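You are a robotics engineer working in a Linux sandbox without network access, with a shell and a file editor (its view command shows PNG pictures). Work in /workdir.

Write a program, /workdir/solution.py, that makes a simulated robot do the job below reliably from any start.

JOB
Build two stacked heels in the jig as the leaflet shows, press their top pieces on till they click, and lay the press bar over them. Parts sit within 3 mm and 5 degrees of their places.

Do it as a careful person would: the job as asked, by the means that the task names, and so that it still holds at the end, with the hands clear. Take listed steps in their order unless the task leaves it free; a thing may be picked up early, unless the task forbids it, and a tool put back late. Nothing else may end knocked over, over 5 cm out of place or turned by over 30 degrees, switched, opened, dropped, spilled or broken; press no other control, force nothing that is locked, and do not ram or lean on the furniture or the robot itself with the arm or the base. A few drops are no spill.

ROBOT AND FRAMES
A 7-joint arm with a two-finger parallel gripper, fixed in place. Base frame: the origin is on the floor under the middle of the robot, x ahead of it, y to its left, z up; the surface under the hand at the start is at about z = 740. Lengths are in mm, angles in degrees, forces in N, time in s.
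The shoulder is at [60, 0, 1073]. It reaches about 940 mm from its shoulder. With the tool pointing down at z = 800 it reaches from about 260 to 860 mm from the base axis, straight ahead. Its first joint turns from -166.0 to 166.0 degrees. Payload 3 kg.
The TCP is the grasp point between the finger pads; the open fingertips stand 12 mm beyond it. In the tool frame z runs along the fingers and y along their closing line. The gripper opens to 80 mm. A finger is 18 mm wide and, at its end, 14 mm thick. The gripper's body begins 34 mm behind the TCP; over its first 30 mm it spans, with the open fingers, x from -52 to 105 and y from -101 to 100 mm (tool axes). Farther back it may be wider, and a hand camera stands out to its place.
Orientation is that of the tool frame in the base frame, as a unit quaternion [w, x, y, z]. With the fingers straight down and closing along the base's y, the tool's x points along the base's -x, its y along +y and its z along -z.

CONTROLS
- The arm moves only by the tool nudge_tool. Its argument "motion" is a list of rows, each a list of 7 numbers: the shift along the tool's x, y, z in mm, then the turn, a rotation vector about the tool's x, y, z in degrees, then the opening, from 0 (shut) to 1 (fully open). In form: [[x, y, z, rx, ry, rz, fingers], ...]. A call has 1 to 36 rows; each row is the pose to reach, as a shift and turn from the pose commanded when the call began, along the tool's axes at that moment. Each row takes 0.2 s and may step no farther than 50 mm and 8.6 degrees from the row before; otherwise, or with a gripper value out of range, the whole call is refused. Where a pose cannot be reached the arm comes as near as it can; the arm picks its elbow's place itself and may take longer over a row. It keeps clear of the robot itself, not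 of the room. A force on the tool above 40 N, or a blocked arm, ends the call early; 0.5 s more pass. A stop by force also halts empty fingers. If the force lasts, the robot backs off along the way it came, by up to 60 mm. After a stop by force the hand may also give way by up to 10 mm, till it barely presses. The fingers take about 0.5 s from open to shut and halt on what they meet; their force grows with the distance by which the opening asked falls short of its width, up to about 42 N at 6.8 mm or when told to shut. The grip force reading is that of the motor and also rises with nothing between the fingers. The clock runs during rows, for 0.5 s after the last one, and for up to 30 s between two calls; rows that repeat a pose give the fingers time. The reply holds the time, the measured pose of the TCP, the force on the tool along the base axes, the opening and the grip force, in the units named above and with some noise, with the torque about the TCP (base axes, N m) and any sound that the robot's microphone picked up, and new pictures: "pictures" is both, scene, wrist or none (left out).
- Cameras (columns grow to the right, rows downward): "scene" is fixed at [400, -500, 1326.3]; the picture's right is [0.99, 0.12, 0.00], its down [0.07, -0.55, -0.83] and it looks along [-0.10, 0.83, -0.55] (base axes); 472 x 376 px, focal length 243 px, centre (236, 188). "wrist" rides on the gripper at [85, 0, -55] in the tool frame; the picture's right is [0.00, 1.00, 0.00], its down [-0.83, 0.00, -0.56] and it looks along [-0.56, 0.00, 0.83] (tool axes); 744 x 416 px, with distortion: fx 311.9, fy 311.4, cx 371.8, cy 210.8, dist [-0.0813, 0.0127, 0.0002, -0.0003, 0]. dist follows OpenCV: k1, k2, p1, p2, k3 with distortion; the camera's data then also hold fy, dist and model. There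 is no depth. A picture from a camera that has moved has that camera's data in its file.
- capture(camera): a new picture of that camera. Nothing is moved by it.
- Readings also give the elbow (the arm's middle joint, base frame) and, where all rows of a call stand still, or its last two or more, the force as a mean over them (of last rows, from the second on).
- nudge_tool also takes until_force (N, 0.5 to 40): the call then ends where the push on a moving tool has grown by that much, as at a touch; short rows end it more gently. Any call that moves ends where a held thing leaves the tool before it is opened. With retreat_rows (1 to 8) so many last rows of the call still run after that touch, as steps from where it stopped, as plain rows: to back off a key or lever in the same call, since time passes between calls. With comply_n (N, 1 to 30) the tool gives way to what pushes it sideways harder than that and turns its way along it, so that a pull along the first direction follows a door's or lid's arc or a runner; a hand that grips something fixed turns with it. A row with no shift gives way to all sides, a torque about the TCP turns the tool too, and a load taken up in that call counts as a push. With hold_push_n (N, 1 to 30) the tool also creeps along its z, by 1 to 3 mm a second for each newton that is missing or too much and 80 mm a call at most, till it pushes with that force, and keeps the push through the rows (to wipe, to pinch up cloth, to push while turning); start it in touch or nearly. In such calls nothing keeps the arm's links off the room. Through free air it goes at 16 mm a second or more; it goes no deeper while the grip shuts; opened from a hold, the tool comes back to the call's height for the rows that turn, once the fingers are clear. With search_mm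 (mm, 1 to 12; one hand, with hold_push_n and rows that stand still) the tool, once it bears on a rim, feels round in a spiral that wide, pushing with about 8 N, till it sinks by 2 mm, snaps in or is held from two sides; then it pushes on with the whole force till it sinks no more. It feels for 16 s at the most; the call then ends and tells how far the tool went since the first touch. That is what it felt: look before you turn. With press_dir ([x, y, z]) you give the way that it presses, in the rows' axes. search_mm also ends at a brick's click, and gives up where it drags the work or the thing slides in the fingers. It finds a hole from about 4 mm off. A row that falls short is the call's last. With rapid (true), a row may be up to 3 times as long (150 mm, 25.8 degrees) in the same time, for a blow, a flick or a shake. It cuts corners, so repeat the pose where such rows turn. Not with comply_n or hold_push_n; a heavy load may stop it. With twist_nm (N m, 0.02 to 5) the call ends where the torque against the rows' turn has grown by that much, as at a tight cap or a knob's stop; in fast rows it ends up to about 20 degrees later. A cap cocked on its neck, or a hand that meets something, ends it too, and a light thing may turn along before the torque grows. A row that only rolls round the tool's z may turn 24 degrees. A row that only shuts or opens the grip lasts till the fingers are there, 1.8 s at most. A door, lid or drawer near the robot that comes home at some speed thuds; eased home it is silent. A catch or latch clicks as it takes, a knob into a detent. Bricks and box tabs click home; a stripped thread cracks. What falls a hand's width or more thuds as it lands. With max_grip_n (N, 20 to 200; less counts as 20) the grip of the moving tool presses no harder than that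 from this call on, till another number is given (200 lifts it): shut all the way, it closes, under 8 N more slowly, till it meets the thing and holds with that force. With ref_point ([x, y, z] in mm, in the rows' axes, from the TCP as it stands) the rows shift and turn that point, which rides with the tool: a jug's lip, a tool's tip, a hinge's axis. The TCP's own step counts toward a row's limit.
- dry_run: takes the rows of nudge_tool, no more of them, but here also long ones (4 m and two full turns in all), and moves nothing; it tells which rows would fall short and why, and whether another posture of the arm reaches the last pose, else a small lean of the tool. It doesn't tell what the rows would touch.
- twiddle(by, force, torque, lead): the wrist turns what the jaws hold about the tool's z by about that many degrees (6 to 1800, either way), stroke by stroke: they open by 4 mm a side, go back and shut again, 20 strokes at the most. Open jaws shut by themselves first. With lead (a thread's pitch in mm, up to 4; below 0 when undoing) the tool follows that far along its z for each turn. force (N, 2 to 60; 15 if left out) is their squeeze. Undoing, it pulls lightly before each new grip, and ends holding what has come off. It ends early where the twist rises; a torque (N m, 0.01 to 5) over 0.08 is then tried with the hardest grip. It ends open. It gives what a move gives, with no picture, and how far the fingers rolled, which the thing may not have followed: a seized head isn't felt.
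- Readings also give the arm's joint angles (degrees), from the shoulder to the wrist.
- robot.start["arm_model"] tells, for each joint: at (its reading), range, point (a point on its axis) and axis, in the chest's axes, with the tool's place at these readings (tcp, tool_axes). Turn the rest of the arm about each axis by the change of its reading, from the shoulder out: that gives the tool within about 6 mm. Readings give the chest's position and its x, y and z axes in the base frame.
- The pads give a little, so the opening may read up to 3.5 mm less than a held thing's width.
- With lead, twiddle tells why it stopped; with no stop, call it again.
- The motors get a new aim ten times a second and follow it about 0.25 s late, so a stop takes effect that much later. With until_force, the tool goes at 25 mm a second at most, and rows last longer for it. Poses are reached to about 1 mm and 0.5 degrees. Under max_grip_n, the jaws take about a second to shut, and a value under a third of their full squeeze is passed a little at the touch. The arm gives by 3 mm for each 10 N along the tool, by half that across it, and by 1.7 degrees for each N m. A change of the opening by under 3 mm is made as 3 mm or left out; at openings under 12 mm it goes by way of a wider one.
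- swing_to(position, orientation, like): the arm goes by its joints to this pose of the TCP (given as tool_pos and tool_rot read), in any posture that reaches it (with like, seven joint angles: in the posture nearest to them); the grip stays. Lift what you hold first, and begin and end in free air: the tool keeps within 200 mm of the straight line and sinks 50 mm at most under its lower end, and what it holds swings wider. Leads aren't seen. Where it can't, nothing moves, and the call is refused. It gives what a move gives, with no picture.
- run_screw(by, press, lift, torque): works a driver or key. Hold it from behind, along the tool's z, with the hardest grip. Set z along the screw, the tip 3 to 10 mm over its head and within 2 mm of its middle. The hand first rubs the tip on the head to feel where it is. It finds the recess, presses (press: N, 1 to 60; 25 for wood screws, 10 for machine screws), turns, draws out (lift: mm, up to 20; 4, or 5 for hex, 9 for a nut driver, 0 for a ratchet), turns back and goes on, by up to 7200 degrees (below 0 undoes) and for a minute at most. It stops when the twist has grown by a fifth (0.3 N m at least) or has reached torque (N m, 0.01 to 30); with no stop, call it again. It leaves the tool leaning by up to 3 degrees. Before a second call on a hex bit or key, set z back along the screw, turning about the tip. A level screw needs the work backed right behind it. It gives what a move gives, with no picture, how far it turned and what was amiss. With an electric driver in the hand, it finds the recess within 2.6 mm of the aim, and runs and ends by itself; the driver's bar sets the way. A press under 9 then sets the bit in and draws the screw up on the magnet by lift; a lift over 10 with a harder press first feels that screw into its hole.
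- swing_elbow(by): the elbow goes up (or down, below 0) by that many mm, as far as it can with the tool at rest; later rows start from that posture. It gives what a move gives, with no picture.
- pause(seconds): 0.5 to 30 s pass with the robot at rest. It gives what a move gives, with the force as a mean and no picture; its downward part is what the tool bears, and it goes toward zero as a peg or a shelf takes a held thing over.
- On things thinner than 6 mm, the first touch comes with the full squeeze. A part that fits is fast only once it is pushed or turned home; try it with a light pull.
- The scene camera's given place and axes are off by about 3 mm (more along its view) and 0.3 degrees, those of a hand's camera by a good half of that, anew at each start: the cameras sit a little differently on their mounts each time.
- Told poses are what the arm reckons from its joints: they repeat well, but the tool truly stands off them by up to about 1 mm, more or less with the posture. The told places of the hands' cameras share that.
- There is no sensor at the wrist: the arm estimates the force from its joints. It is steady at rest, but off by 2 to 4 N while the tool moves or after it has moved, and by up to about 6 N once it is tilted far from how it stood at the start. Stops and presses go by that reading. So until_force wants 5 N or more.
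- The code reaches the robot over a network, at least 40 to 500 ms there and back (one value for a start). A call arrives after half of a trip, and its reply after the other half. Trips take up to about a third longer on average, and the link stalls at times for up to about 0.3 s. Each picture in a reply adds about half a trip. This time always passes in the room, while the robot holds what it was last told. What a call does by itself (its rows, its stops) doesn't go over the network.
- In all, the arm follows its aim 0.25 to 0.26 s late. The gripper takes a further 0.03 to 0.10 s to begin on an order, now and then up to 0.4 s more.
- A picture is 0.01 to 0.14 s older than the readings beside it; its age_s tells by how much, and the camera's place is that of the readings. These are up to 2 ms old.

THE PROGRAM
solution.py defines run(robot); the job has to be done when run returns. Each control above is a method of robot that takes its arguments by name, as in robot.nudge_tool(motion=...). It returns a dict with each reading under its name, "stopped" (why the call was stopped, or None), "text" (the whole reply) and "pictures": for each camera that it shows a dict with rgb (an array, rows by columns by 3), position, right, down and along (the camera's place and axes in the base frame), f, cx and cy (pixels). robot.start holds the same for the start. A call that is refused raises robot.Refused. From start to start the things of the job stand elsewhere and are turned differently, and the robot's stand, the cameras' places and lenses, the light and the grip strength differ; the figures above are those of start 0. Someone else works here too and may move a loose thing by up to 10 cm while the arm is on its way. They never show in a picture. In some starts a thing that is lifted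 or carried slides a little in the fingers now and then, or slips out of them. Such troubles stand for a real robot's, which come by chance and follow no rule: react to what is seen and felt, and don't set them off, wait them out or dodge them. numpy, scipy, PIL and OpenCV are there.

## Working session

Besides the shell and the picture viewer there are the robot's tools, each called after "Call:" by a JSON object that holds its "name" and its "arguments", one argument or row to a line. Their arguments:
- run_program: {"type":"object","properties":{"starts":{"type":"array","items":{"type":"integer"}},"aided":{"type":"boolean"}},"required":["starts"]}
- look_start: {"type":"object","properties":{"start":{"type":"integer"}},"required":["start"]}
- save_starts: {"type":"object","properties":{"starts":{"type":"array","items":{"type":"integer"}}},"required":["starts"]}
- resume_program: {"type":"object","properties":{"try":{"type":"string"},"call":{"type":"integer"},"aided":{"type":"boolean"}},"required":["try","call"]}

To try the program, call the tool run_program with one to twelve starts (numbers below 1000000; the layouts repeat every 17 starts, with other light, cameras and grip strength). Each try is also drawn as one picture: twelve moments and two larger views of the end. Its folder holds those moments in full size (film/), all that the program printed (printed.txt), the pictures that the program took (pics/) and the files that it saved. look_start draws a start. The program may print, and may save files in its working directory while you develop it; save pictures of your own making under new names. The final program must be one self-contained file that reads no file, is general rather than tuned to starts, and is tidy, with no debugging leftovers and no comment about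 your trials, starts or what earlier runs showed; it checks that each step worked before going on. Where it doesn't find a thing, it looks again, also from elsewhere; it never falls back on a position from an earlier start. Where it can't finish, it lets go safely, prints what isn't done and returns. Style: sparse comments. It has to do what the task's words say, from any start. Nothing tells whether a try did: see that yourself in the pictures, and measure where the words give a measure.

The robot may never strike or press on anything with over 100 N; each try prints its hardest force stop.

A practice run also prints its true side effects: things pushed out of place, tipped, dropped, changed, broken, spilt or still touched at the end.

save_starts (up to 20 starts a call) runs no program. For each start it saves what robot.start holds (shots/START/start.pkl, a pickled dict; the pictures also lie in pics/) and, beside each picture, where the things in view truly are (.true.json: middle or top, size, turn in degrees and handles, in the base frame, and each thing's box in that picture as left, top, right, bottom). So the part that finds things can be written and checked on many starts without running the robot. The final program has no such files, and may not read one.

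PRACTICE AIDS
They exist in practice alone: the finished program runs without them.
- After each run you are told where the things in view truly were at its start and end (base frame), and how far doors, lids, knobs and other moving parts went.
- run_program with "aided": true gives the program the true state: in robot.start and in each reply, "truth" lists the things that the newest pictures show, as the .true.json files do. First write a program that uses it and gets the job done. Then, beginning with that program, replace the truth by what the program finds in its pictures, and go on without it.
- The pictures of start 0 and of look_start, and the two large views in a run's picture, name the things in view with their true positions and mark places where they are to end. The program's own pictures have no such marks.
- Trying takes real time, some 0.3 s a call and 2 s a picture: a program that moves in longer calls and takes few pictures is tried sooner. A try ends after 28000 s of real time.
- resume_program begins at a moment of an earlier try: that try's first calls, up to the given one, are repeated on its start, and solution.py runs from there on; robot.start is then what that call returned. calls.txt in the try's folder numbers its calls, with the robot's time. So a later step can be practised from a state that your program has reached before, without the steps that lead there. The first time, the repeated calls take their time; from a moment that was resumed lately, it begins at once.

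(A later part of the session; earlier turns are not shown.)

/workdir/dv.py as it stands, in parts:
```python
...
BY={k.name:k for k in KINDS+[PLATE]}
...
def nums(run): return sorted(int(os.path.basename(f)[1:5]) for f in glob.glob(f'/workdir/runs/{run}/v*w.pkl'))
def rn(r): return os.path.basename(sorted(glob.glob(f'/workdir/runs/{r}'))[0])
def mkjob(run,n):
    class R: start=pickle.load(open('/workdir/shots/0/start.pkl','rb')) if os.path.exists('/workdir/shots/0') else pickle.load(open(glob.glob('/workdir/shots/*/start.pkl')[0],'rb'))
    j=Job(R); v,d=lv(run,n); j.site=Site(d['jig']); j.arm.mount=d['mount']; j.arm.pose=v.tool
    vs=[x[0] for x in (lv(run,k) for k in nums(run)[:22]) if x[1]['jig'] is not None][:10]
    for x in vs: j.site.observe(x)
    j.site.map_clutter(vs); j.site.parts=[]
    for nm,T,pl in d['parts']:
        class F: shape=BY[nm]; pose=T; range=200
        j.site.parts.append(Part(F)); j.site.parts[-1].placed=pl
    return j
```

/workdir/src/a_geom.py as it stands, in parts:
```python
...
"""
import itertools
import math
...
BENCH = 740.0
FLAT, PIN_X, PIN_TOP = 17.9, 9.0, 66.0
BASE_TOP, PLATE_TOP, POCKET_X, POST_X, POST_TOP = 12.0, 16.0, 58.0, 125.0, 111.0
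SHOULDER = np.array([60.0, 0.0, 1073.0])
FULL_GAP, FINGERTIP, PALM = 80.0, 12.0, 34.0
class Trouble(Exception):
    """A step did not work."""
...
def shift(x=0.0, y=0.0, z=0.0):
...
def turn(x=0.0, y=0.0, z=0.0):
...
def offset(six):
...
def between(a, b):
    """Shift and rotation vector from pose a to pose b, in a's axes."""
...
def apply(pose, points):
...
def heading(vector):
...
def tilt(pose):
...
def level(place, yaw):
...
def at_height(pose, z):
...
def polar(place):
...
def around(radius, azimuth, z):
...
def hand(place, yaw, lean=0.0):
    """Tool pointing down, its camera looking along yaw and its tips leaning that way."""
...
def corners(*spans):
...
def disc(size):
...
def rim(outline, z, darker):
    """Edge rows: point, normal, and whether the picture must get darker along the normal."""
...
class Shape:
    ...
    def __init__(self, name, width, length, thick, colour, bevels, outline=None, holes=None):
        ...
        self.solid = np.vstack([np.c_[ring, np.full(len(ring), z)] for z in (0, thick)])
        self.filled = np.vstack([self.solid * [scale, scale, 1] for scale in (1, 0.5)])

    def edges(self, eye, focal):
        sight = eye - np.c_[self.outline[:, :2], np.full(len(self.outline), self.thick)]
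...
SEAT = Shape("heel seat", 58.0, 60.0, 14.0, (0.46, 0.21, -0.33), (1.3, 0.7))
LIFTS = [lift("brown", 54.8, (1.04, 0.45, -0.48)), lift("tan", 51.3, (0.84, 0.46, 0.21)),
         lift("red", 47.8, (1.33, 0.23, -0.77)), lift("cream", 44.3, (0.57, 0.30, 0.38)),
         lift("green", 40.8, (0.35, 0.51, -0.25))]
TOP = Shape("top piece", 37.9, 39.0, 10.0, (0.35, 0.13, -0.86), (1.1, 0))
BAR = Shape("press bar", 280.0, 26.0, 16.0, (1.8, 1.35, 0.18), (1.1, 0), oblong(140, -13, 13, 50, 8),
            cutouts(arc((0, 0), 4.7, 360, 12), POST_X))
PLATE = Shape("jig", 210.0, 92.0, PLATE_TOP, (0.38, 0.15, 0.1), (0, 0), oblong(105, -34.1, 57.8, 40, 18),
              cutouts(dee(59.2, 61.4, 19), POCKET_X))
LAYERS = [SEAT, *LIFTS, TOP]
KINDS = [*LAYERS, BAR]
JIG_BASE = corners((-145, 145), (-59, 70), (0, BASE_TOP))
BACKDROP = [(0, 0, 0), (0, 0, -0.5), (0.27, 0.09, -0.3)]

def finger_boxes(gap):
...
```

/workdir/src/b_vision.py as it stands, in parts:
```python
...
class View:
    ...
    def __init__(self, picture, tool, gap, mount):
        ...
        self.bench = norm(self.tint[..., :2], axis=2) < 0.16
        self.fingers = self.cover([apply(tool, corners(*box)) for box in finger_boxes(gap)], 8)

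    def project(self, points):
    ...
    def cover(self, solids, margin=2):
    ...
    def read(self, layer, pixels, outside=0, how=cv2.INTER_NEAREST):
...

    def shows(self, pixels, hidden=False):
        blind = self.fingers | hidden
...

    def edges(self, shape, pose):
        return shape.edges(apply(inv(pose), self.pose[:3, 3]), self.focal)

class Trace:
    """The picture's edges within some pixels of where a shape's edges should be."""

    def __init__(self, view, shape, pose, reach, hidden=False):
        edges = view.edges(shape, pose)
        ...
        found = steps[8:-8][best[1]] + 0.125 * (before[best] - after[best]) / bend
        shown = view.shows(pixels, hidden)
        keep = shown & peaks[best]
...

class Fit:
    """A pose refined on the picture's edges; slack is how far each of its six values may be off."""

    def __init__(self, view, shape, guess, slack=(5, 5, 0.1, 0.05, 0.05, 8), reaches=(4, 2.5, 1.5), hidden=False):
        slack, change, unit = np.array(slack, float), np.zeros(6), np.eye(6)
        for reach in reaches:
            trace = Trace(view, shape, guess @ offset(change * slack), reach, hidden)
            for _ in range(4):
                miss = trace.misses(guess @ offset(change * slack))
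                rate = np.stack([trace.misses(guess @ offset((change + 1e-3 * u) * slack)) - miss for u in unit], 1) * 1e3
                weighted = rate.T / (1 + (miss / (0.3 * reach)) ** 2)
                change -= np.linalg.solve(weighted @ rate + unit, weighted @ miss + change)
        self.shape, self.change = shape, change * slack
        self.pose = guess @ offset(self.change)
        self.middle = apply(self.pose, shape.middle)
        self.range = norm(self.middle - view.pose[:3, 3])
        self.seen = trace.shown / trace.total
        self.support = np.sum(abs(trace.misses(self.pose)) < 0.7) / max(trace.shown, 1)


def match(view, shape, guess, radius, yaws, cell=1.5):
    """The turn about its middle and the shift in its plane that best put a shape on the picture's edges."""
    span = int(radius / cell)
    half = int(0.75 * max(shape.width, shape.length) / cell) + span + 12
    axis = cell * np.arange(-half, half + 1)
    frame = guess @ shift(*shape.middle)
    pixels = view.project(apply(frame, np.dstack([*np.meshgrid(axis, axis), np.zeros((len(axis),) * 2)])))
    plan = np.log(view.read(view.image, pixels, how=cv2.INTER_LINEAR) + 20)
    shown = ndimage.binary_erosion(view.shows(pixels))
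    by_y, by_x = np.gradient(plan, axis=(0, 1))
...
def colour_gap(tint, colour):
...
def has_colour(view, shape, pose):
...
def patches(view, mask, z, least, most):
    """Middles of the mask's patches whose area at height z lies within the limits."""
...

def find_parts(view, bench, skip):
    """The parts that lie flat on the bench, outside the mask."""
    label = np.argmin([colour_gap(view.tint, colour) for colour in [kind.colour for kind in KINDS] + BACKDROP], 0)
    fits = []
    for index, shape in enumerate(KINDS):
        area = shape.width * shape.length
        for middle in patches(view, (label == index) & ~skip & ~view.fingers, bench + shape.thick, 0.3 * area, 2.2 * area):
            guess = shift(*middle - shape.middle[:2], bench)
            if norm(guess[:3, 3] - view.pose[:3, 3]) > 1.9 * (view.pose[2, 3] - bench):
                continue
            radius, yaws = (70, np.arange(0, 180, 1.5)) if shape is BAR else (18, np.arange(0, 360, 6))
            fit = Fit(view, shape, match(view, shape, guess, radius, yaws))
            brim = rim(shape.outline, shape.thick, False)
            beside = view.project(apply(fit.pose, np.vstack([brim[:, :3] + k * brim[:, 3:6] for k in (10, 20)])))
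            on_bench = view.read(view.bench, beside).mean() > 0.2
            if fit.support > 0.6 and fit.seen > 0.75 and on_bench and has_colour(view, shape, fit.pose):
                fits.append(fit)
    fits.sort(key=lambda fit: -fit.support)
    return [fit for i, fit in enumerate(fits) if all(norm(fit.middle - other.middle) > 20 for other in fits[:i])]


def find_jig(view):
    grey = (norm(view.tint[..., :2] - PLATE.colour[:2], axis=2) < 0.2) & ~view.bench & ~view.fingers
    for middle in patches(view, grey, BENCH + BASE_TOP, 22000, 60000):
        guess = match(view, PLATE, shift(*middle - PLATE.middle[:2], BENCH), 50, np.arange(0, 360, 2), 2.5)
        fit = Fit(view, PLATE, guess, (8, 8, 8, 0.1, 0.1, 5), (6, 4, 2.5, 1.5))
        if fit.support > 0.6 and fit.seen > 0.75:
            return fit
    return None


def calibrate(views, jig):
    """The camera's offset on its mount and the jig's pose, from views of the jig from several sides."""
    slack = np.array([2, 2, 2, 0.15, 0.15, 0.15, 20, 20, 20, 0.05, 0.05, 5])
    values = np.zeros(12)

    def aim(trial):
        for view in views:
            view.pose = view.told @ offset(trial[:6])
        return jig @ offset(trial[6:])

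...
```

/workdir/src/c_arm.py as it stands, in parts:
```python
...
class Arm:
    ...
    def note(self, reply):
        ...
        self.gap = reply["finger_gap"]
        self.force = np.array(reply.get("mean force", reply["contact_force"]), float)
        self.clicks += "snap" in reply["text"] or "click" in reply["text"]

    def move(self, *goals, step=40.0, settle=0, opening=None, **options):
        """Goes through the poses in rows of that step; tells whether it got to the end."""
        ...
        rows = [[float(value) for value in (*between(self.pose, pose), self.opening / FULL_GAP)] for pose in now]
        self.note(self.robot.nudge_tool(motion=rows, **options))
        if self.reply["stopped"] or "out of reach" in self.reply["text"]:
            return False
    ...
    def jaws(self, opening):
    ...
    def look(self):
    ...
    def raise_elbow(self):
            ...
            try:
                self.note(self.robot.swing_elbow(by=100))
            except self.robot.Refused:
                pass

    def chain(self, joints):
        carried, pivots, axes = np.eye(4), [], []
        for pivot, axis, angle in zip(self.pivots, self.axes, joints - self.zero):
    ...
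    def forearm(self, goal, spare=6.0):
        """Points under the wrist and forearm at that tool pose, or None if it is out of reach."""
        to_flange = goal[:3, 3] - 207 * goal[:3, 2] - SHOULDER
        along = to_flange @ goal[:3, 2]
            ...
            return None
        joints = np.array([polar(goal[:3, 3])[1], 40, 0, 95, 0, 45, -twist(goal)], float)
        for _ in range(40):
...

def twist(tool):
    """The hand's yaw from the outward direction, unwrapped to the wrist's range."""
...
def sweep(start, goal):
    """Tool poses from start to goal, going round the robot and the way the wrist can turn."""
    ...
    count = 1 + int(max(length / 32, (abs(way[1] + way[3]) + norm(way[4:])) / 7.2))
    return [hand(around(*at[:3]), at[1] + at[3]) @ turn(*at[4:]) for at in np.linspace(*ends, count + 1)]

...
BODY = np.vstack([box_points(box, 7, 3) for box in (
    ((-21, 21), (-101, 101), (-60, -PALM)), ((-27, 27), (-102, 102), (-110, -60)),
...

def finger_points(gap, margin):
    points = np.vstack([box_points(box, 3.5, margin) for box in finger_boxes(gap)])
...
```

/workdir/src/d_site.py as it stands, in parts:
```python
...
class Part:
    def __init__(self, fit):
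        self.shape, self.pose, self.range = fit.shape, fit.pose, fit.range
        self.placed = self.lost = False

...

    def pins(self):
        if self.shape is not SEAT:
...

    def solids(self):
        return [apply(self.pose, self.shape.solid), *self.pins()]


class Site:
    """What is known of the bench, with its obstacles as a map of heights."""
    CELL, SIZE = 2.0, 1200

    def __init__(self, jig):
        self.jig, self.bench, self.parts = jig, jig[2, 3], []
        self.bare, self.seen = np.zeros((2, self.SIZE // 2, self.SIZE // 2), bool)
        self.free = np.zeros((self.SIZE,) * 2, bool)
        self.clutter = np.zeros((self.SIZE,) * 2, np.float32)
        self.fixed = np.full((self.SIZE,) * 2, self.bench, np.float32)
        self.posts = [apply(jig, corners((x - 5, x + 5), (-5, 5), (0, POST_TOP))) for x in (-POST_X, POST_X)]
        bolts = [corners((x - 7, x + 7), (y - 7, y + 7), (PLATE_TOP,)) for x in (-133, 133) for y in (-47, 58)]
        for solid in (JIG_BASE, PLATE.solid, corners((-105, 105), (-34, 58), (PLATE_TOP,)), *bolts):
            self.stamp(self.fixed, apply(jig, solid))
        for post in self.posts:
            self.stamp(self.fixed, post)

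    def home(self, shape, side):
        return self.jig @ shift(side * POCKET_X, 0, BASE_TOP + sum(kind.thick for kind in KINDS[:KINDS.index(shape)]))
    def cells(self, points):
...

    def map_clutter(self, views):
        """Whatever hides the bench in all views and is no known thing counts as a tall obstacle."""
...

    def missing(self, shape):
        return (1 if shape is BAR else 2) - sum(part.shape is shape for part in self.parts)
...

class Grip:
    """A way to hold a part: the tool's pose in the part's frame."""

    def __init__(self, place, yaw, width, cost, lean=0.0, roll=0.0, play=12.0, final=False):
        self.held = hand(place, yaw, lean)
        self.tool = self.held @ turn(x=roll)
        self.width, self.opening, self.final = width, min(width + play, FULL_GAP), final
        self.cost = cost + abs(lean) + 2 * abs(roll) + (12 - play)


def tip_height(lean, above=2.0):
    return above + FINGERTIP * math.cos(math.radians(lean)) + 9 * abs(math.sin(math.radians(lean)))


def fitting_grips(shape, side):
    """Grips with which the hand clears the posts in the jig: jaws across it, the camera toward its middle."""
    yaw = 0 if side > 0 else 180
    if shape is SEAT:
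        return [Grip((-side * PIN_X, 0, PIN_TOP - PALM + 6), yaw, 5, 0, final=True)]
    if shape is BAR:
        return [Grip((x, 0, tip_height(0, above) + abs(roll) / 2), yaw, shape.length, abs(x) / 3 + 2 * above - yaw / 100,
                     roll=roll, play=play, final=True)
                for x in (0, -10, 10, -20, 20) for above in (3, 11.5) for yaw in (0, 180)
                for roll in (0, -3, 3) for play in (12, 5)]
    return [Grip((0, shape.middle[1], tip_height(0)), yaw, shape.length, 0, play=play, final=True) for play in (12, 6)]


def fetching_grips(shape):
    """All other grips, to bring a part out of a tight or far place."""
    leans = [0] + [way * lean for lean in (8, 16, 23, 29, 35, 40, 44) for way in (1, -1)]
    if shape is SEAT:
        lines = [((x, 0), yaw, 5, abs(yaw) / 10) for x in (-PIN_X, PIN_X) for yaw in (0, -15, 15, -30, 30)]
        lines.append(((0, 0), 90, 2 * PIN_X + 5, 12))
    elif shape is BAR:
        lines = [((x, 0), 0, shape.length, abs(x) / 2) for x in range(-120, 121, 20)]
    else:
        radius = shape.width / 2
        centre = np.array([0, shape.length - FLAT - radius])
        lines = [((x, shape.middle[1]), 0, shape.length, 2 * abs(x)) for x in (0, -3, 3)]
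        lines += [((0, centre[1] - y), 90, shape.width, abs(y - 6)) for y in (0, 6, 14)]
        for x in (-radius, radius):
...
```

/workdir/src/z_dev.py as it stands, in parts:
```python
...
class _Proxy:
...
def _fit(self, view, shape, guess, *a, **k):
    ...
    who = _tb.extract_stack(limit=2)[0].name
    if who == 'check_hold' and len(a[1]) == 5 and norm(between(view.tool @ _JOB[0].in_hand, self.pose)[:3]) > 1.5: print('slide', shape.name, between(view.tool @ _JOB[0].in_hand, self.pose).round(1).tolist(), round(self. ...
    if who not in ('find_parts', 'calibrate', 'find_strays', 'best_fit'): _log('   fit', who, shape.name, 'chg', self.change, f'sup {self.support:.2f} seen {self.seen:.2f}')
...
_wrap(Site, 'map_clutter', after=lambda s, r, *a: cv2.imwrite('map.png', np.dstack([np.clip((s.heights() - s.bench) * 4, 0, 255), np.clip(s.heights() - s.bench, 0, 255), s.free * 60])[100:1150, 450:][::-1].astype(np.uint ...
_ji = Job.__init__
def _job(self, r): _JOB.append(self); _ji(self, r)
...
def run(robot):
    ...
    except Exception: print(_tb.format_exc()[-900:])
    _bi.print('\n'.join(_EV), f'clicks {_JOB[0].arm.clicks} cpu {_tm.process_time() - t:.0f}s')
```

```bash
cd /workdir && python3 - <<'E'
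import re
def sub(s,a,b):
    assert a in s, a
    return s.replace(a,b)
def between_marks(s,a,b,new):
    i=s.index(a); j=s.index(b,i) if b else len(s)
    return s[:i]+new+s[j:]

s=open('src/b_vision.py').read()
s=sub(s,'''        self.fingers = self.cover([apply(tool, corners(*box)) for box in finger_boxes(gap)], 8)
''','''        self.blind = self.cover([apply(tool, corners(*box)) for box in finger_boxes(gap)], 8)
        self.blind[:5] = self.blind[-5:] = self.blind[:, :5] = self.blind[:, -5:] = True
''')
s=between_marks(s,'    def shows(self','    def edges(self, shape','''    def shows(self, pixels):
        return ~self.read(self.blind, pixels, 1)

    @functools.cached_property
    def kinds(self):
        """For each pixel, the number of the kind of part whose colour it has."""
        colours = [kind.colour for kind in KINDS] + BACKDROP
        return np.where(self.blind, -1, np.argmin([colour_gap(self.tint, colour) for colour in colours], 0))

''')
s=sub(s,'pose, reach, hidden=False):','pose, reach):'); s=sub(s,'view.shows(pixels, hidden)','view.shows(pixels)')
s=between_marks(s,'class Fit:','def match(','''class Fit:
    """A pose refined on the pictures' edges; slack is how far each of its six values may be off."""

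    def __init__(self, views, shape, guess, slack=(5, 5, 0.1, 0.05, 0.05, 8), reaches=(4, 2.5, 1.5)):
        def misses(values):
            pose = guess @ offset(values * slack)
            return np.concatenate([trace.misses(pose) for trace in traces])

        change, unit = np.zeros(6), np.eye(6)
        for reach in reaches:
            traces = [Trace(view, shape, guess @ offset(change * slack), reach) for view in views]
            for _ in range(4):
                miss = misses(change)
                rate = np.stack([misses(change + 1e-3 * way) - miss for way in unit], 1) * 1e3
                weighted = rate.T / (1 + (miss / (0.3 * reach)) ** 2)
                change -= np.linalg.solve(weighted @ rate + unit, weighted @ miss + change)
        self.shape, self.change = shape, change * slack
        self.pose = guess @ offset(self.change)
        self.middle = apply(self.pose, shape.middle)
        self.range = norm(self.middle - views[0].pose[:3, 3])
        shown = sum(trace.shown for trace in traces)
        self.seen = shown / sum(trace.total for trace in traces)
        self.support = np.sum(abs(misses(change)) < 0.7) / max(shown, 1)


''')
s=between_marks(s,'def find_parts(','def find_jig(','''def find_parts(view, bench, skip):
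    """The parts that lie flat on the bench, outside the mask."""
    for index, shape in enumerate(KINDS):
        area = shape.width * shape.length
        for middle in patches(view, (view.kinds == index) & ~skip, bench + shape.thick, 0.3 * area, 2.2 * area):
            guess = shift(*middle - shape.middle[:2], bench)
            if norm(guess[:3, 3] - view.pose[:3, 3]) > 1.9 * (view.pose[2, 3] - bench):
                continue
            fit = Fit([view], shape, match(view, shape, guess, *shape.search))
            brim = rim(shape.outline, shape.thick, False)
            beside = view.project(apply(fit.pose, np.vstack([brim[:, :3] + k * brim[:, 3:6] for k in (10, 20)])))
            on_bench = view.read(view.bench, beside).mean() > 0.2
            if fit.support > 0.6 and fit.seen > 0.75 and on_bench and has_colour(view, shape, fit.pose):
                yield fit


def find_strays(views, shape, space):
    """Parts of that kind at any height and tilt, at those of the points where all views show their colour."""
    score = 0
    for view in views:
        mask, size = np.float32(view.kinds == KINDS.index(shape)), shape.width / 5
        blob = cv2.GaussianBlur(mask, (0, 0), size) - cv2.GaussianBlur(mask, (0, 0), 3 * size)
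        score = score + view.read(blob, view.project(space.reshape(len(space), -1, 3))).ravel()
    points = space.reshape(-1, 3)
    tilts = [turn(angle * math.cos(way), angle * math.sin(way)) for angle, count in ((0, 1), (16, 6), (36, 10), (58, 14))
             for way in np.arange(count) * 2 * math.pi / count]
    for _ in range(4):
        point, best = points[score.argmax()], None
        score[norm((points - point)[:, :2], axis=1) < 35] = -1
        for tilted in tilts:
            guess = shift(*point) @ tilted @ shift(*-shape.middle)
            view = min(views, key=lambda view: slant(view, guess))
            if slant(view, guess) > 65:
                continue
            fit = Fit(views, shape, match(view, shape, guess, *shape.search), (6, 6, 6, 8, 8, 8), (7, 4, 2.5, 1.5))
            if fit.seen > 0.5 and has_colour(view, shape, fit.pose) and (not best or fit.support > best.support):
                best = fit
                if best.support > 0.85:
                    break
        if best and best.support > 0.5:
            yield best


def slant(view, pose):
    eye = apply(inv(pose), view.pose[:3, 3])
    return heading((eye[2], norm(eye[:2])))


''')
s=s.replace('Fit(view, PLATE','Fit([view], PLATE').replace('view.fingers','view.blind')
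open('src/b_vision.py','w').write(s)

s=open('src/a_geom.py').read()
s=sub(s,'import itertools','import functools\nimport itertools')
s=sub(s,'''for scale in (1, 0.5)])
''','''for scale in (1, 0.5)])
        self.search = (18, np.arange(0, 360, 6)) if outline is None else (70, np.arange(0, 180, 1.5))
''')
s=sub(s,'(0.27, 0.09, -0.3)]','(0.27, 0.09, -0.3), (0.36, 0.14, 0.2)]')
open('src/a_geom.py','w').write(s)

s=open('src/c_arm.py').read()
s=between_marks(s,'        to_flange = goal','        joints = np.array([polar','''        if too_far(goal):
            return None
''')
s=sub(s,'def twist(tool):','''def too_far(tool):
    to_flange = tool[:3, 3] - 207 * tool[:3, 2] - SHOULDER
    along = to_flange @ tool[:3, 2]
    return math.hypot(along, norm(to_flange - along * tool[:3, 2]) - 88) > 715.5


def within_reach(tool):
    inward = (SHOULDER - around(3, polar(tool[:3, 3])[1], 0))[:2]
    while too_far(tool):
        tool = shift(*inward) @ tool
    return tool


def twist(tool):''')
s=sub(s,'''    return [hand(around(*at[:3]), at[1] + at[3]) @ turn(*at[4:]) for at in np.linspace(*ends, count + 1)]''',
'''    return [within_reach(hand(around(*at[:3]), at[1] + at[3]) @ turn(*at[4:])) for at in np.linspace(*ends, count + 1)[1:]]''')
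s=sub(s,'''        self.note(self.robot.nudge_tool(motion=rows, **options))
''','''        self.order(self.robot.nudge_tool, motion=rows, **options)
''')
s=sub(s,'''    def move(self''','''    def order(self, control, **arguments):
        try:
            self.note(control(**arguments))
        except self.robot.Refused as refusal:
            raise Trouble(f"the robot refused a move: {refusal}") from refusal

    def move(self''')
s=between_marks(s,'            try:\n                self.note(self.robot.swing','\n    def chain','            self.order(self.robot.swing_elbow, by=100)\n')
s=sub(s,'''        self.force = np.array(reply.get("mean force", reply["contact_force"]), float)\n''','')
open('src/c_arm.py','w').write(s)

s=open('src/d_site.py').read()
s=between_marks(s,'class Site:','    def home(','''class Site:
    """What is known of the bench, with its obstacles as a map of heights."""
    CELL, SIZE = 2.0, 1200

    def __init__(self, jig):
        self.jig, self.bench, self.parts, self.leaflet = jig, jig[2, 3], [], None
        axis = (np.arange(0, self.SIZE, 2) + 0.5 - self.SIZE // 2) * self.CELL
        self.plane = np.dstack([*np.meshgrid(axis, axis), np.full((len(axis),) * 2, self.bench)])
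        self.bare, self.seen = np.zeros((2, len(axis), len(axis)), bool)
        self.free = np.zeros((self.SIZE,) * 2, bool)
        self.fixed, self.clutter = np.full((2, self.SIZE, self.SIZE), self.bench, np.float32)
        posts = [corners((x - 5, x + 5), (-5, 5), (POST_TOP,)) for x in (-POST_X, POST_X)]
        bolts = [corners((x - 7, x + 7), (y - 7, y + 7), (PLATE_TOP,)) for x in (-133, 133) for y in (-47, 58)]
        for solid in (JIG_BASE, corners((-105, 105), (-34, 58), (PLATE_TOP,)), *posts, *bolts):
            self.stamp(self.fixed, apply(jig, solid))

''')
s=between_marks(s,'    def map_clutter(','    def missing(','''    def map_bench(self, views):
        for view in views:
            pixels = view.project(self.plane)
            shown = view.shows(pixels) & (norm(self.plane - view.pose[:3, 3], axis=2) < 750)
            self.seen |= shown
            self.bare |= ndimage.binary_opening(shown & view.read(view.bench, pixels), iterations=2)
        self.leaflet = self.find_leaflet()

    def find_leaflet(self):
        """The pose of the leaflet's foot: a straight edge behind the jig, with bare bench before and beside it."""
        grid = np.dstack([*np.meshgrid(np.arange(-560, 560, 4), np.arange(100, 500, 4)), np.zeros((100, 280))])
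        pattern = np.zeros((16, 115), np.float32)
        pattern[:4], pattern[4:, :5], pattern[4:, -5:], pattern[4:, 5:-5] = 1, 1, 1, -0.5
        bareness, results = 2 * np.float32(self.bare) - self.seen, []
        for yaw in range(-20, 21):
            frame = self.jig @ turn(z=yaw)
            column, row = np.moveaxis(self.cells(apply(frame, grid)) // 2, 2, 0)
            score = cv2.matchTemplate(bareness[row, column], pattern, cv2.TM_CCORR)
            y, x = np.unravel_index(score.argmax(), score.shape)
            results.append((score.max() / abs(pattern).sum(), frame @ shift(*grid[y + 4, x + 57] - [0, 2, 0])))
        score, pose = max(results, key=lambda result: result[0])
        return pose if score > 0.7 else None

    def behind_leaflet(self, point):
        if self.leaflet is None:
            return False
        x, y, _ = apply(inv(self.leaflet), point)
        return y > 0 and abs(x) < 215

    def map_clutter(self):
        """Whatever hides the bench in all views and is no known thing counts as a tall obstacle."""
        self.clutter[:] = self.bench
        labels = ndimage.label(self.bare)[0]
        largest = labels == 1 + np.bincount(labels.ravel())[1:].argmax()
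        hull = cv2.convexHull(np.argwhere(largest)[:, ::-1])
        top = self.seen & (cv2.fillConvexPoly(np.zeros(labels.shape, np.uint8), hull, 1) > 0)
        known = ndimage.binary_dilation(self.at(self.heights(), self.plane) > self.bench + 1, iterations=3)
        heights = 130.0 * ndimage.binary_opening(top & ~self.bare & ~known, np.ones((7, 7)))
        if self.leaflet is None:
            heights[apply(inv(self.jig), self.plane)[..., 1] > 130] *= 2
        else:
            x, y, _ = np.moveaxis(apply(inv(self.leaflet), self.plane), 2, 0)
            under = (abs(x) < 220) & (y > -12) & (y < 210)
            heights[under] = np.clip(16 + 1.65 * y[under], 0, 270)
        self.clutter[:] = self.bench + np.kron(heights, np.ones((2, 2)))
        self.free = np.kron(ndimage.binary_erosion(top, iterations=8), np.ones((2, 2))) > 0

    def observe(self, views):
        """Updates the loose parts from the views; returns those that they show."""
        fixtures = [apply(self.jig, JIG_BASE)] + [part.solids()[0] for part in self.parts if part.placed]
        fits = [fit for view in views for fit in find_parts(view, self.bench, view.cover(fixtures))]
        groups = []
        for fit in sorted(fits, key=lambda fit: fit.range / fit.support):
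            if not self.behind_leaflet(fit.middle):
                same = [group for group in groups if norm(group[0].middle - fit.middle) < 15]
                (same[0] if same else groups).append(fit if same else [fit])
        groups.sort(key=lambda group: -sum(fit.support for fit in group))
        found = []
        for shape in KINDS:
            old = [part for part in self.parts if part.shape is shape and not part.placed]
            new = [group[0] for group in groups if group[0].shape is shape][:len(old) + self.missing(shape)]
            gaps = np.reshape([norm(fit.middle - part.middle) for fit in new for part in old], (len(new), len(old)))
            pairs = dict(zip(*linear_sum_assignment(np.sqrt(gaps))))
            for i, fit in enumerate(new):
                part, gap = (old[pairs[i]], gaps[i, pairs[i]]) if i in pairs else (None, math.inf)
                if gap > 25 and self.missing(shape):
                    part = Part(shape)
                    self.parts.append(part)
                elif not part or (gap > 160 and not part.lost):
                    continue
                if part.lost or gap > 4 or fit.range < max(1.2 * part.range, 330):
                    self.update(part, fit)
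                found.append(part)
        return found

    def update(self, part, fit):
        reversed_bar = part.shape is BAR and fit.pose[:3, 0] @ self.jig[:3, 0] < 0
        part.pose, part.range, part.lost = fit.pose @ turn(z=180 * reversed_bar), fit.range, False

    def lies_flat(self, pose):
        return tilt(pose) < 3 and abs(pose[2, 3] - self.bench) < 2.5

''')
s=sub(s,'''    def __init__(self, fit):
        self.shape, self.pose, self.range = fit.shape, fit.pose, fit.range
        self.placed = self.lost = False''','''    def __init__(self, shape):
        self.shape, self.pose, self.range = shape, np.eye(4), math.inf
        self.placed = self.lost = False''')
s=between_marks(s,'    def pins(self)','\n\nclass Site','''    def solids(self):
        pins = [corners((x - 3, x + 3), (-3, 3), (0, PIN_TOP)) for x in (-PIN_X, PIN_X) if self.shape is SEAT]
        return [apply(self.pose, solid) for solid in (self.shape.solid, *pins)]
''')
s=between_marks(s,'class Grip:',None,'''class Grip:
    """A way to hold a part: the tool's pose in the part's frame."""

    def __init__(self, place, yaw, width, cost, lean=0.0, play=12.0, final=False):
        self.tool, self.final = hand(place, yaw, lean), final
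        self.width, self.opening = width, min(width + play, FULL_GAP)
        self.cost = cost + (12 - play) + (0 if final else 100)


def tip_height(lean, above):
    return above + FINGERTIP * math.cos(math.radians(lean)) + 9 * abs(math.sin(math.radians(lean)))


def fitting_grips(shape, side):
    """Grips with which the hand clears the posts in the jig: jaws across it, the camera toward its middle."""
    yaw = 0 if side > 0 else 180
    if shape is SEAT:
        return [Grip((-side * PIN_X, 0, PIN_TOP - PALM + 6), yaw, 5, 0, final=True)]
    yaws = (0, 180) if shape is BAR else (yaw,)
    place = (0, shape.middle[1], tip_height(0, 2))
    return [Grip(place, yaw, shape.length, 0, play=play, final=True) for yaw in yaws for play in (12, 6)]


@functools.cache
def fetching_grips(shape):
    """All other grips, to bring a part out of a tight or far place."""
    if shape is SEAT:
        lines = [((x, 0), yaw, 5, abs(yaw) / 10) for x in (-PIN_X, PIN_X) for yaw in (0, -20, 20)]
        lines.append(((0, 0), 90, 2 * PIN_X + 5, 12))
    elif shape is BAR:
        lines = [((x, 0), 0, shape.length, abs(x) / 2) for x in range(-120, 121, 30)]
    else:
        radius = shape.width / 2
        centre = np.array([0, shape.length - FLAT - radius])
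        lines = [((x, shape.middle[1]), 0, shape.length, 2 * abs(x)) for x in (0, -4, 4)]
        lines += [((0, centre[1] - y), 90, shape.width, abs(y - 6)) for y in (-2, 6, 16)]
        for x in (-radius, radius):
            to_corner = np.array([x, -FLAT]) - centre
            far = norm(to_corner) - 0.8
            lines.append((centre + to_corner / norm(to_corner) * (far - radius) / 2, heading(to_corner) - 90, far + radius, 22))
    leans = [0] + [way * lean for lean in (8, 16, 22, 27, 32, 37, 41, 45) for way in (1, -1)]
    # skew of the jaws, their play, the fingertips' height over the part's underside, and what that costs
    manners = ((0, 12, 1.5, 0), (0, 6, 1.5, 0), (-9, 12, 1.5, 15), (9, 12, 1.5, 15), (0, 10, shape.thick - 3.1, 70))
    return [Grip((*place, PIN_TOP - PALM + 7 if shape is SEAT else tip_height(lean, above)),
                 yaw + flip + skew, width, cost + extra + abs(lean) / 2, lean, play)
            for place, yaw, width, cost in lines for flip in (0, 180) for lean in leans for skew, play, above, extra in manners]


''')
open('src/d_site.py','w').write(s)
E
cat > src/e_job.py <<'E'
# ---------------------------------------------------------------- the job

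class Job:
    def __init__(self, robot):
        self.arm, self.site = Arm(robot), None
        self.part = self.grip = self.in_hand = None
        self.steps = [(shape, side) for shape in LAYERS for side in (-1, 1)] + [(BAR, 0)]

    # moving about

    def travel(self, goal):
        """Moves to the pose, or to above it, clear of the obstacles."""
        arm = self.arm
        path = [arm.pose, *sweep(arm.pose, goal)]
        if self.site:
            heights = cv2.dilate(self.site.heights(self.part), disc(13))
            path = self.carrying_route(goal, heights) if self.part else self.raised(path, heights)
        if not arm.move(*path, step=45):
            raise Trouble("the arm was stopped on its way")

    def raised(self, path, heights, margin=12.0):
        points = [BODY, finger_points(self.arm.gap, 0), finger_points(max(self.arm.gap, self.arm.opening), 0)]
        points = np.vstack(points + ([apply(self.in_hand, self.part.shape.filled)] if self.part else []))
        needs = [pose[2, 3] + max(0, margin - self.site.clearance(heights, apply(pose, points))) for pose in path]
        ramp = -40.0 * abs(np.arange(-6, 7))
        needs = ndimage.grey_dilation(ndimage.maximum_filter1d(needs, 3), structure=ramp, mode="nearest")
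        return [at_height(pose, z) for pose, z in zip(path, needs)]

    def carrying_route(self, goal, heights):
        """A short way on which the part stays low and over bare bench."""
        start, bench = self.arm.pose, self.site.bench
        low = min(start[2, 3], goal[2, 3])

        def route(via):
            path = sweep(start, via) + sweep(via, goal)
            return self.raised([start, *[within_reach(at_height(pose, low)) for pose in path[:-1]], goal], heights)

        def risk(path):
            feet = np.array([apply(pose @ self.in_hand, self.part.shape.filled) for pose in path])
            weights = 1 + (feet[..., 2].min(1) - bench) / 30 * (1 + 2 * (self.site.at(heights, feet).max(1) > bench + 1))
            return weights[1:] @ norm(np.diff(feet.mean(1), axis=0), axis=1)

        vias = [shift(*step) @ goal for step in corners(range(-180, 181, 60), range(-180, 181, 60))]
        vias = [via for via in vias if 340 < polar(via[:3, 3])[0] < 770 and -112 < twist(via) < 200]
        return min(map(route, vias + [goal]), key=risk)

    def rise(self, height, step=25.0):
        return self.arm.move(shift(z=height) @ self.arm.pose, step=step)

    def sink(self, z, step, force):
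        """Goes straight down to that height or to a touch; returns what is left of the way."""
        self.arm.move(at_height(self.arm.pose, z), step=step, until_force=force)
        return self.arm.pose[2, 3] - z

    def view_from(self, radius, azimuth, height):
        self.arm.opening = FULL_GAP
        self.travel(hand(around(radius, azimuth, BENCH + height), azimuth, -18))
        return self.arm.look()

    # finding things

    def locate_jig(self):
        arm = self.arm
        first = polar(arm.pose[:3, 3])[1]
        for swing in (0, 35, -35, 70, -70, 110, -110):
            fit = find_jig(self.view_from(540, float(np.clip(first + swing, -140, 140)), 330))
            if fit:
                break
        else:
            raise Trouble("the jig was not found")
        radius, azimuth = polar(fit.middle)
        views = [self.view_from(min(radius + 10, 640), azimuth, 260)]
        jig = (find_jig(views[0]) or fit).pose
        for yaw, lean in ((180, 0), (180, -25), (90, 0), (15, -25), (15, 0)):
            self.travel(jig @ shift(y=10) @ turn(z=yaw) @ hand((-45 - 2.5 * lean, 0, 175), 0, lean))
            views.append(arm.look())
        arm.mount, jig = calibrate(views, jig)
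        self.site = Site(level(jig[:3, 3], heading(jig[:, 0])))

    def survey(self, turned=0.0):
        middle = polar(self.site.jig[:3, 3])[1] + turned
        stations = [(430, swing, 300) for swing in (-15, -45)] + [(650, swing, 290) for swing in range(-50, 51, 20)]
        stations += [(430, swing, 300) for swing in (45, 15)]
        views = [self.view_from(radius, middle + swing, height) for radius, swing, height in stations]
        self.site.map_bench(views)
        self.site.observe(views)
        self.site.map_clutter()

    def choose_part(self, shape, side):
        site = self.site
        for turned in (10, -10):
            if site.missing(shape):
                self.survey(turned)
        site.map_clutter()
        loose = [part for part in site.parts if part.shape is shape and not part.placed]
        if not loose:
            raise Trouble(f"no {shape.name} was found")
        return max(loose, key=lambda part: side * apply(inv(site.jig), part.middle)[0])

    def search_around(self, part, stations):
        site, (radius, azimuth) = self.site, polar(part.middle)
        views = [self.view_from(np.clip(radius, 420, 670) + out, azimuth + math.degrees(aside / radius), height)
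                 for out, aside, height in stations]
        if part in site.observe(views):
            fit = Fit(views, part.shape, part.pose, (3, 3, 4, 6, 6, 3))
            if not site.lies_flat(fit.pose):
                site.update(part, fit)
            return True
        spans = [np.arange(-240, 241, 6) + value for value in part.middle[:2]]
        space = np.stack(np.meshgrid(*spans, site.bench + np.arange(9, 112, 6)), -1)
        for fit in find_strays(views, part.shape, space):
            if not (site.behind_leaflet(fit.middle)
                    or any(norm(other.middle - fit.middle) < 6 for other in site.parts if other is not part)):
                site.update(part, fit)
                return True
        return False

    def search(self, part):
        if not (self.search_around(part, ((-20, -80, 210), (-90, 0, 210), (-10, 80, 210)))
                or self.search_around(part, ((-70, 130, 290), (20, 0, 290), (-70, -130, 290)))):
            self.survey(5)
        if part.lost:
            raise Trouble(f"the {part.shape.name} is not to be seen")

    # taking a part

    def allows(self, tool, opening, heights, spare=6.0):
        site = self.site
        if (too_far(tool) or site.clearance(heights, apply(tool, finger_points(opening, 0.7))) < 0.8
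                or site.clearance(heights, apply(tool, BODY)) < 0):
            return False
        forearm = self.arm.forearm(tool, spare)
        return forearm is not None and site.clearance(heights, forearm) > 0

    def grips(self, part, side):
        """The grips that the part's place allows as it is known by then, the best first."""
        grips = fetching_grips(part.shape) + (fitting_grips(part.shape, side) if tilt(part.pose) < 3 else [])
        heights = self.site.heights(part)
        for grip in sorted(grips, key=lambda grip: grip.cost + awkwardness(part.pose @ grip.tool)):
            while self.allows(part.pose @ grip.tool, grip.opening, heights):
                yield grip
                heights = self.site.heights(part)

    def approach(self, part, side):
        """Hovers over the part till a fresh look confirms a grip."""
        arm, site, shape = self.arm, self.site, part.shape
        for grip in itertools.islice(self.grips(part, side), 6):
            arm.opening, planned = max(grip.opening, 60), part.pose
            tool = planned @ grip.tool
            self.travel(shift(z=170) @ tool @ shift(x=65) if shape is BAR else shift(z=75) @ tool)
            arm.raise_elbow()
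            view = arm.look()
            if site.lies_flat(planned):
                there = part in site.observe([view])
            else:
                there = False
            if not there:
                fit = Fit([view], shape, planned, (1, 1, 0.3, 0.5, 0.5, 1))
                if fit.support < 0.45 or not has_colour(view, shape, fit.pose):
                    raise Trouble(f"the {shape.name} is not where it was")
                site.update(part, fit)
            change = between(planned, part.pose)
            if norm(change[:3]) > 12 or norm(change[3:]) > 8:
                return None
            if self.allows(part.pose @ grip.tool, grip.opening, site.heights(part)):
                return grip
        raise Trouble(f"the hand cannot get at the {shape.name}")

    def take(self, part, grip):
        arm, tool = self.arm, part.pose @ grip.tool
        up = np.array([0, 0, 1]) - tool[2, 1] * tool[:3, 1]
        near = shift(*14 * up) @ tool
        arm.move(at_height(near, arm.pose[2, 3]), opening=grip.opening, settle=2)
        if arm.move(near, step=5, until_force=10):
            arm.move(shift(*11 * up) @ tool, tool, step=2.5, until_force=8)
        error = between(tool, arm.pose)
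        if norm(error[:3]) > 3:
            raise Trouble(f"the hand met something on its way to the {part.shape.name}")
        arm.jaws(max(grip.width - 12, 0))
        if not -3 < arm.gap - grip.width < 3:
            arm.jaws(grip.opening)
            raise Trouble(f"the jaws missed the {part.shape.name}")
        self.part, self.grip = part, grip
        self.in_hand = inv(grip.tool @ offset(error * [1, 0, 1, 0, 1, 0]))
        self.rise(20, 10)
        self.check_hold()

    def holds(self):
        return self.arm.gap > self.arm.opening + 2.5

    def check_hold(self):
        """Looks how the part sits in the fingers."""
        shape, view = self.part.shape, self.arm.look()
        if not self.holds():
            raise Trouble(f"the {shape.name} slipped out of the fingers")
        expected = view.tool @ self.in_hand
        best = Fit([view], shape, expected, (1, 0.5, 0.5, 0.5, 0.7, 1.5))
        if best.support < 0.9 or norm(best.change[:3]) > 1:
            for depth in (0, 2.5, 5):
                guess = match(view, shape, shift(z=-depth) @ expected, 0 if shape is BAR else 12, range(-12, 13, 3), 1.0)
                for _ in range(2):
                    fit = Fit([view], shape, guess, (2, 1, 2, 1, 2, 3), (7, 4, 2.5, 1.5))
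                    guess = fit.pose
                if fit.support > best.support + 0.03:
                    best = fit
        if best.support < 0.5:
            raise Trouble(f"the {shape.name} has shifted in the fingers")
        self.in_hand = inv(view.tool) @ best.pose

    def let_go(self, pose):
        self.arm.jaws(min(self.grip.opening, self.grip.width + 9))
        self.part.pose, self.part = pose, None

    # setting it down again

    def parking_place(self, side):
        site, part = self.site, self.part
        roomy = cv2.dilate(site.heights(part), disc(13))
        here = self.arm.pose @ self.in_hand
        final = fitting_grips(part.shape, side)[0]
        options = corners(range(-400, 401, 20), range(-400, 401, 20), range(-90, 91, 15))
        for x, y, yaw in sorted(options, key=lambda option: norm(option[:2]) + abs(option[2])):
            pose = level((here[0, 3] + x, here[1, 3] + y, site.bench), heading(here[:, 0]) + yaw)
            foot = apply(pose, part.shape.filled)
            if (330 < polar(pose[:3, 3])[0] < 755 and site.at(site.free, foot).all() and site.clearance(roomy, foot) > -1
                    and self.allows(pose @ final.tool, final.opening, roomy, 16)
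                    and self.allows(pose @ self.grip.tool, self.grip.opening, roomy)):
                return pose
        raise Trouble(f"there is no room to set the {part.shape.name} down")

    def park(self, side):
        arm, place = self.arm, self.parking_place(side)
        tool = place @ inv(self.in_hand)
        self.travel(shift(z=20) @ tool)
        if arm.move(shift(z=6) @ tool, step=5, until_force=8):
            self.sink(tool[2, 3] - 1.5, 1, 5)
        self.let_go(place)
        self.rise(45)

    # fitting it

    def line_up(self, pose):
        """Brings the held part to the pose, correcting till what has to fit is not off sideways."""
        arm, shape = self.arm, self.part.shape
        marks, within = {SEAT: (SEAT.solid, 0.5), BAR: (BAR.solid, 1.0)}.get(shape, (corners((-PIN_X, PIN_X), (0,), (0,)), 0.7))
        for _ in range(4):
            if not arm.move(pose @ inv(self.in_hand), step=4, settle=1, until_force=8):
                break
            if norm((apply(arm.pose @ self.in_hand, marks) - apply(pose, marks))[:, :2], axis=1).max() < within:
                break

    def engage(self, home, entry):
        """Starts the part into its pocket or onto its pins, feeling about if it is blocked."""
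        shape = self.part.shape
        self.travel(shift(z=entry + 14) @ home @ inv(self.in_hand))
        for x, y in PROBES.get(shape, ((0, 0), (0, 0), (1.5, 0), (-1.5, 0), (0, 1.2), (0, -1.2))):
            self.check_hold()
            slide = between(inv(self.grip.tool), self.in_hand)
            if norm(slide[:3]) > 7 or norm(slide[3:5]) > 5:
                raise Trouble(f"the {shape.name} has slid too far in the fingers")
            self.line_up(home @ shift(x, y, entry + 2))
            end = (home @ inv(self.in_hand))[2, 3]
            self.sink(end + max(entry - 9, -2), 1, 8)
            if self.holds() and self.arm.pose[2, 3] < end + max(entry - 5, entry / 2):
                return end
            self.rise(12, 5)
        raise Trouble(f"the {shape.name} does not go in")

    def insert(self, side):
        arm, site, part = self.arm, self.site, self.part
        shape, home = part.shape, site.home(part.shape, side)
        tips = site.bench + {SEAT: PLATE_TOP, BAR: POST_TOP}.get(shape, BASE_TOP + PIN_TOP)
        end = self.engage(home, tips - home[2, 3])
        if shape is TOP:
            self.sink(end - 14, 0.7, 30)
        else:
            # the palm has to stay above the pins, so the lowest lift slides the last of its way by itself
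            lowest = max(end - 2, tips + 1.5 - PALM)
            if arm.pose[2, 3] > lowest + 6:
                self.sink(lowest + 5, 3, 12)
            if self.sink(lowest, 1, 6) > 3.5:
                self.sink(lowest, 1, 16)
        self.let_go(home)
        arm.move(at_height(arm.pose, max(home[2, 3] + 70, site.bench + 125)), step=15)
        arm.move(arm.pose @ shift(x=-15), opening=FULL_GAP, settle=2)
        view = arm.look()
        fit = Fit([view], shape, home, (1.5, 1.5, 1, 1, 1, 3))
        if fit.support < 0.45 or not has_colour(view, shape, fit.pose) or not sits_at(fit.pose, home):
            raise Trouble(f"the {shape.name} is not seen in its place")

    def press(self, home):
        """Presses on a top piece with the shut fingertips."""
        arm = self.arm
        arm.opening = 0
        yaw = heading(arm.pose[:, 1]) - 90
        self.travel(hand(apply(home, (0, 0, TOP.thick + FINGERTIP + 25)), yaw))
        self.sink(home[2, 3] + TOP.thick + FINGERTIP + 4, 4, 10)
        self.sink(home[2, 3] + TOP.thick - 2, 0.7, 36)
        self.rise(45)

    def recover(self, part, side):
        """Gets the hand free and empty after a step that failed."""
        arm = self.arm
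        part.lost = True
        if self.part:
            arm.jaws(arm.opening)
            if self.holds():
                return self.park(side)
            here = arm.pose @ self.in_hand
            self.let_go(level((*here[:2, 3], self.site.bench), heading(here[:, 0])))
        self.rise(max(20, self.site.bench + 100 - arm.pose[2, 3]), 15)

    def fit_part(self, shape, side):
        part, home = self.choose_part(shape, side), self.site.home(shape, side)
        clicks, trouble = self.arm.clicks, None
        for _ in range(12):
            try:
                if trouble:
                    self.recover(part, side)
                    self.search(part)
                    trouble = None
                if sits_at(part.pose, home):
                    break
                grip = self.approach(part, side)
                if grip:
                    self.take(part, grip)
                    (self.insert if grip.final else self.park)(side)
            except Trouble as caught:
                trouble = caught
        else:
            raise trouble or Trouble(f"the {shape.name} could not be fitted")
        part.pose, part.placed = home, True
        for _ in range(2):
            if shape is TOP and self.arm.clicks == clicks:
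                self.press(home)
        if shape is TOP and self.arm.clicks == clicks:
            raise Trouble("the top piece did not click")

    def run(self):
        self.locate_jig()
        self.survey()
        while self.steps:
            self.fit_part(*self.steps[0])
            del self.steps[0]
        self.rise(80)


def run(robot):
    job = Job(robot)
    try:
        job.run()
    except Trouble as trouble:
        print(trouble)
E
python3 - <<'E'
s=open('/workdir/src/d_site.py').read()
s+='''def awkwardness(tool):
    return (180 - tilt(tool)) / 2 + 40 * abs(tool[2, 1])


def sits_at(pose, home):
    miss = between(home, pose)
    return norm(miss[:3]) < 2.8 and norm(miss[3:]) < 4.5


PROBES = {SEAT: ((0, -0.7), (0, -1.2), (0.7, -0.7), (-0.7, -0.7), (0, 0), (1.2, -1.2), (-1.2, -1.2), (0, 0.6)),
          BAR: ((0, 0), (3, 0), (-3, 0), (0, 0), (6, 0), (-6, 0))}


'''
open('/workdir/src/d_site.py','w').write(s)
s=open('/workdir/src/c_arm.py').read()
s=s.replace('def finger_points','@functools.lru_cache\ndef finger_points')
open('/workdir/src/c_arm.py','w').write(s)
s=open('/workdir/src/z_dev.py').read()
i=s.index("    if who == 'check_hold' and"); j=s.index("_ji = Job.__init__")
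s=s[:i]+'''    if who not in ('find_parts', 'calibrate', 'find_strays', 'best_fit') and (who != 'check_hold' or len(a) < 2 or self.support > .6): _log('   fit', who, shape.name, 'chg', self.change, f'sup {self.support:.2f} seen {self.seen:.2f}')
Fit.__init__ = _fit
def _gs(r): return r and ('cost', round(r.cost, 1), 'w', round(r.width, 1), r.tool[:3, 3], round(heading(r.tool[:, 1]) - 90), 'lean', round(180 - tilt(r.tool)))
def _pj(T): return _p(inv(_JOB[0].site.jig) @ T).round().astype(int).tolist()
_wrap(Job, 'fit_part', before=lambda s, sh, side: (_CUR.insert(0, sh), sh.name, side)[1:])
_wrap(Job, 'locate_jig', after=lambda s, r: (_p(s.site.jig), between(np.eye(4), s.arm.mount)))
_wrap(Job, 'survey', after=lambda s, r, *a: ('; '.join(f'{p.shape.name} {p.middle[:2].round()} {heading(p.pose[:, 0]):.0f}' for p in s.site.parts), len(s.site.parts) == 15 or print('SURVEY has', len(s.site.parts)), s.site.leaflet is None and print('NO LEAFLET'),
    cv2.imwrite('map.png', np.dstack([np.clip((s.site.heights() - s.site.bench) * 4, 0, 255), np.clip(s.site.heights() - s.site.bench, 0, 255), s.site.free * 60])[100:1150, 450:][::-1].astype(np.uint8))))
_wrap(Job, 'approach', after=lambda s, r, part, *a: (part.shape.name, _p(part.pose), _gs(r)))
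_wrap(Job, 'search', after=lambda s, r, part: s.site.lies_flat(part.pose) or print('stray', _pj(part.pose)))
for _n in ('take', 'insert', 'park', 'recover'): _wrap(Job, _n)
_wrap(Job, 'press', before=lambda *a: print('PRESS'))
_wrap(Job, 'parking_place', after=lambda s, r, *a: _p(r))
_ch = Job.check_hold
def _chk(s):
    a = s.in_hand; _ch(s); d = between(a, s.in_hand)
    if norm(d[:3]) > 1.5 or norm(d[3:5]) > 2: print('slide', s.part.shape.name[:4], d.round().astype(int).tolist())
Job.check_hold = _chk
_rs = Job.rise
def _rise(s, *a):
    if a == (12, 5): print('blocked', s.part.shape.name[:4])
    return _rs(s, *a)
Job.rise = _rise
'''+s[j:]
s=s.replace("_bi.print('\\n'.join(_EV)","_bi.print(' '.join(_EV).replace('trouble: the ', '!').replace(', ', ',')[:1200]")
open('/workdir/src/z_dev.py','w').write(s)
s=open('/workdir/dv.py').read()
s=s.replace("""    for x in vs: j.site.observe(x)
    j.site.map_clutter(vs); j.site.parts=[]""","""    j.site.map_bench(vs); j.site.observe(vs); j.site.map_clutter(); j.first=j.site.parts; j.site.parts=[]""")
s=s.replace("""        class F: shape=BY[nm]; pose=T; range=200
        j.site.parts.append(Part(F)); j.site.parts[-1].placed=pl""","""        p=Part(BY[nm]); p.pose=T; p.range=200; p.placed=pl; j.site.parts.append(p)""")
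s=s.replace("def mkjob(run,n):\n","def mkjob(run,n):\n    n=[k for k in nums(run) if k>=n][0]\n")
open('/workdir/dv.py','w').write(s)
E
sh build.sh; python3 - <<'E'
from dv import *
for r in ('013_start0','013_start1','013_start5','013_start8'):
    t=time.time(); j=mkjob(r,40); j.site.parts=j.first; out=[]
    for sh,side in j.steps:
        p=j.choose_part(sh,side); g=next(j.grips(p,side),None)
        if g is None or not g.final: out.append((sh.name[:4],side,g and round(g.cost)))
        else:
            j.part,j.grip,j.in_hand=p,g,inv(g.tool); j.arm.pose=shift(z=20)@p.pose@g.tool; j.arm.gap=j.arm.opening=g.width
            H=j.site.home(sh,side); path=j.carrying_route(at_height(H,j.site.bench+{SEAT:30,BAR:125}.get(sh,92))@g.tool,cv2.dilate(j.site.heights(p),disc(13))); j.part=None
            if r[-1]=='0' and sh in (SEAT,LIFTS[0]): print([apply(inv(j.site.jig),(T@j.in_hand)[:3,3]).round().astype(int).tolist() for T in path[::2]+path[-1:]])
        p.pose,p.placed=j.site.home(sh,side),True
    print(r,len(j.first),out,time.time()-t)
E
```

```text
1225 solution.py
[[-223, -77, 20], [-198, -74, 28], [-173, -72, 28], [-148, -72, 28], [-122, -74, 28], [-97, -77, 28], [-71, -82, 28], [-58, -57, 28], [-58, 0, 30], [-58, 0, 30]]
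[[212, 17, 20], [198, 27, 54], [185, 37, 54], [171, 45, 54], [158, 53, 54], [144, 60, 40], [129, 66, 40], [114, 72, 54], [99, 76, 54], [83, 80, 54], [66, 83, 54], [58, 57, 28], [58, 0, 30], [58, 0, 30]]
[[-352, -254, 20], [-295, -238, 57], [-239, -230, 97], [-184, -229, 97], [-131, -234, 57], [-81, -246, 20], [-58, -223, 21], [-58, -159, 45], [-58, -95, 88], [-58, -32, 92], [-58, 0, 92]]
[[-64, -139, 45], [-46, -112, 45], [-27, -85, 47], [13, -41, 90], [58, 0, 92], [58, 0, 92]]
013_start0 15 [('tan ', -1, 100), ('tan ', 1, 104), ('red ', -1, 126), ('red ', 1, None), ('crea', 1, 100), ('gree', -1, 100), ('top ', -1, 119), ('top ', 1, 104), ('pres', 0, None)] 7.955077886581421
013_start1 15 [('tan ', -1, None), ('red ', -1, 100), ('crea', -1, 100), ('gree', 1, 104), ('top ', -1, 104)] 9.722184658050537
013_start5 15 [('brow', -1, 131), ('brow', 1, 104), ('gree', -1, 100), ('gree', 1, None), ('top ', -1, 108), ('top ', 1, 133), ('pres', 0, None)] 8.905837774276733
013_start8 15 [('brow', 1, 115), ('red ', 1, 100), ('crea', -1, 115), ('crea', 1, 104), ('gree', -1, 100), ('gree', 1, None), ('top ', 1, 130), ('pres', 0, 187)] 8.88373613357544
```

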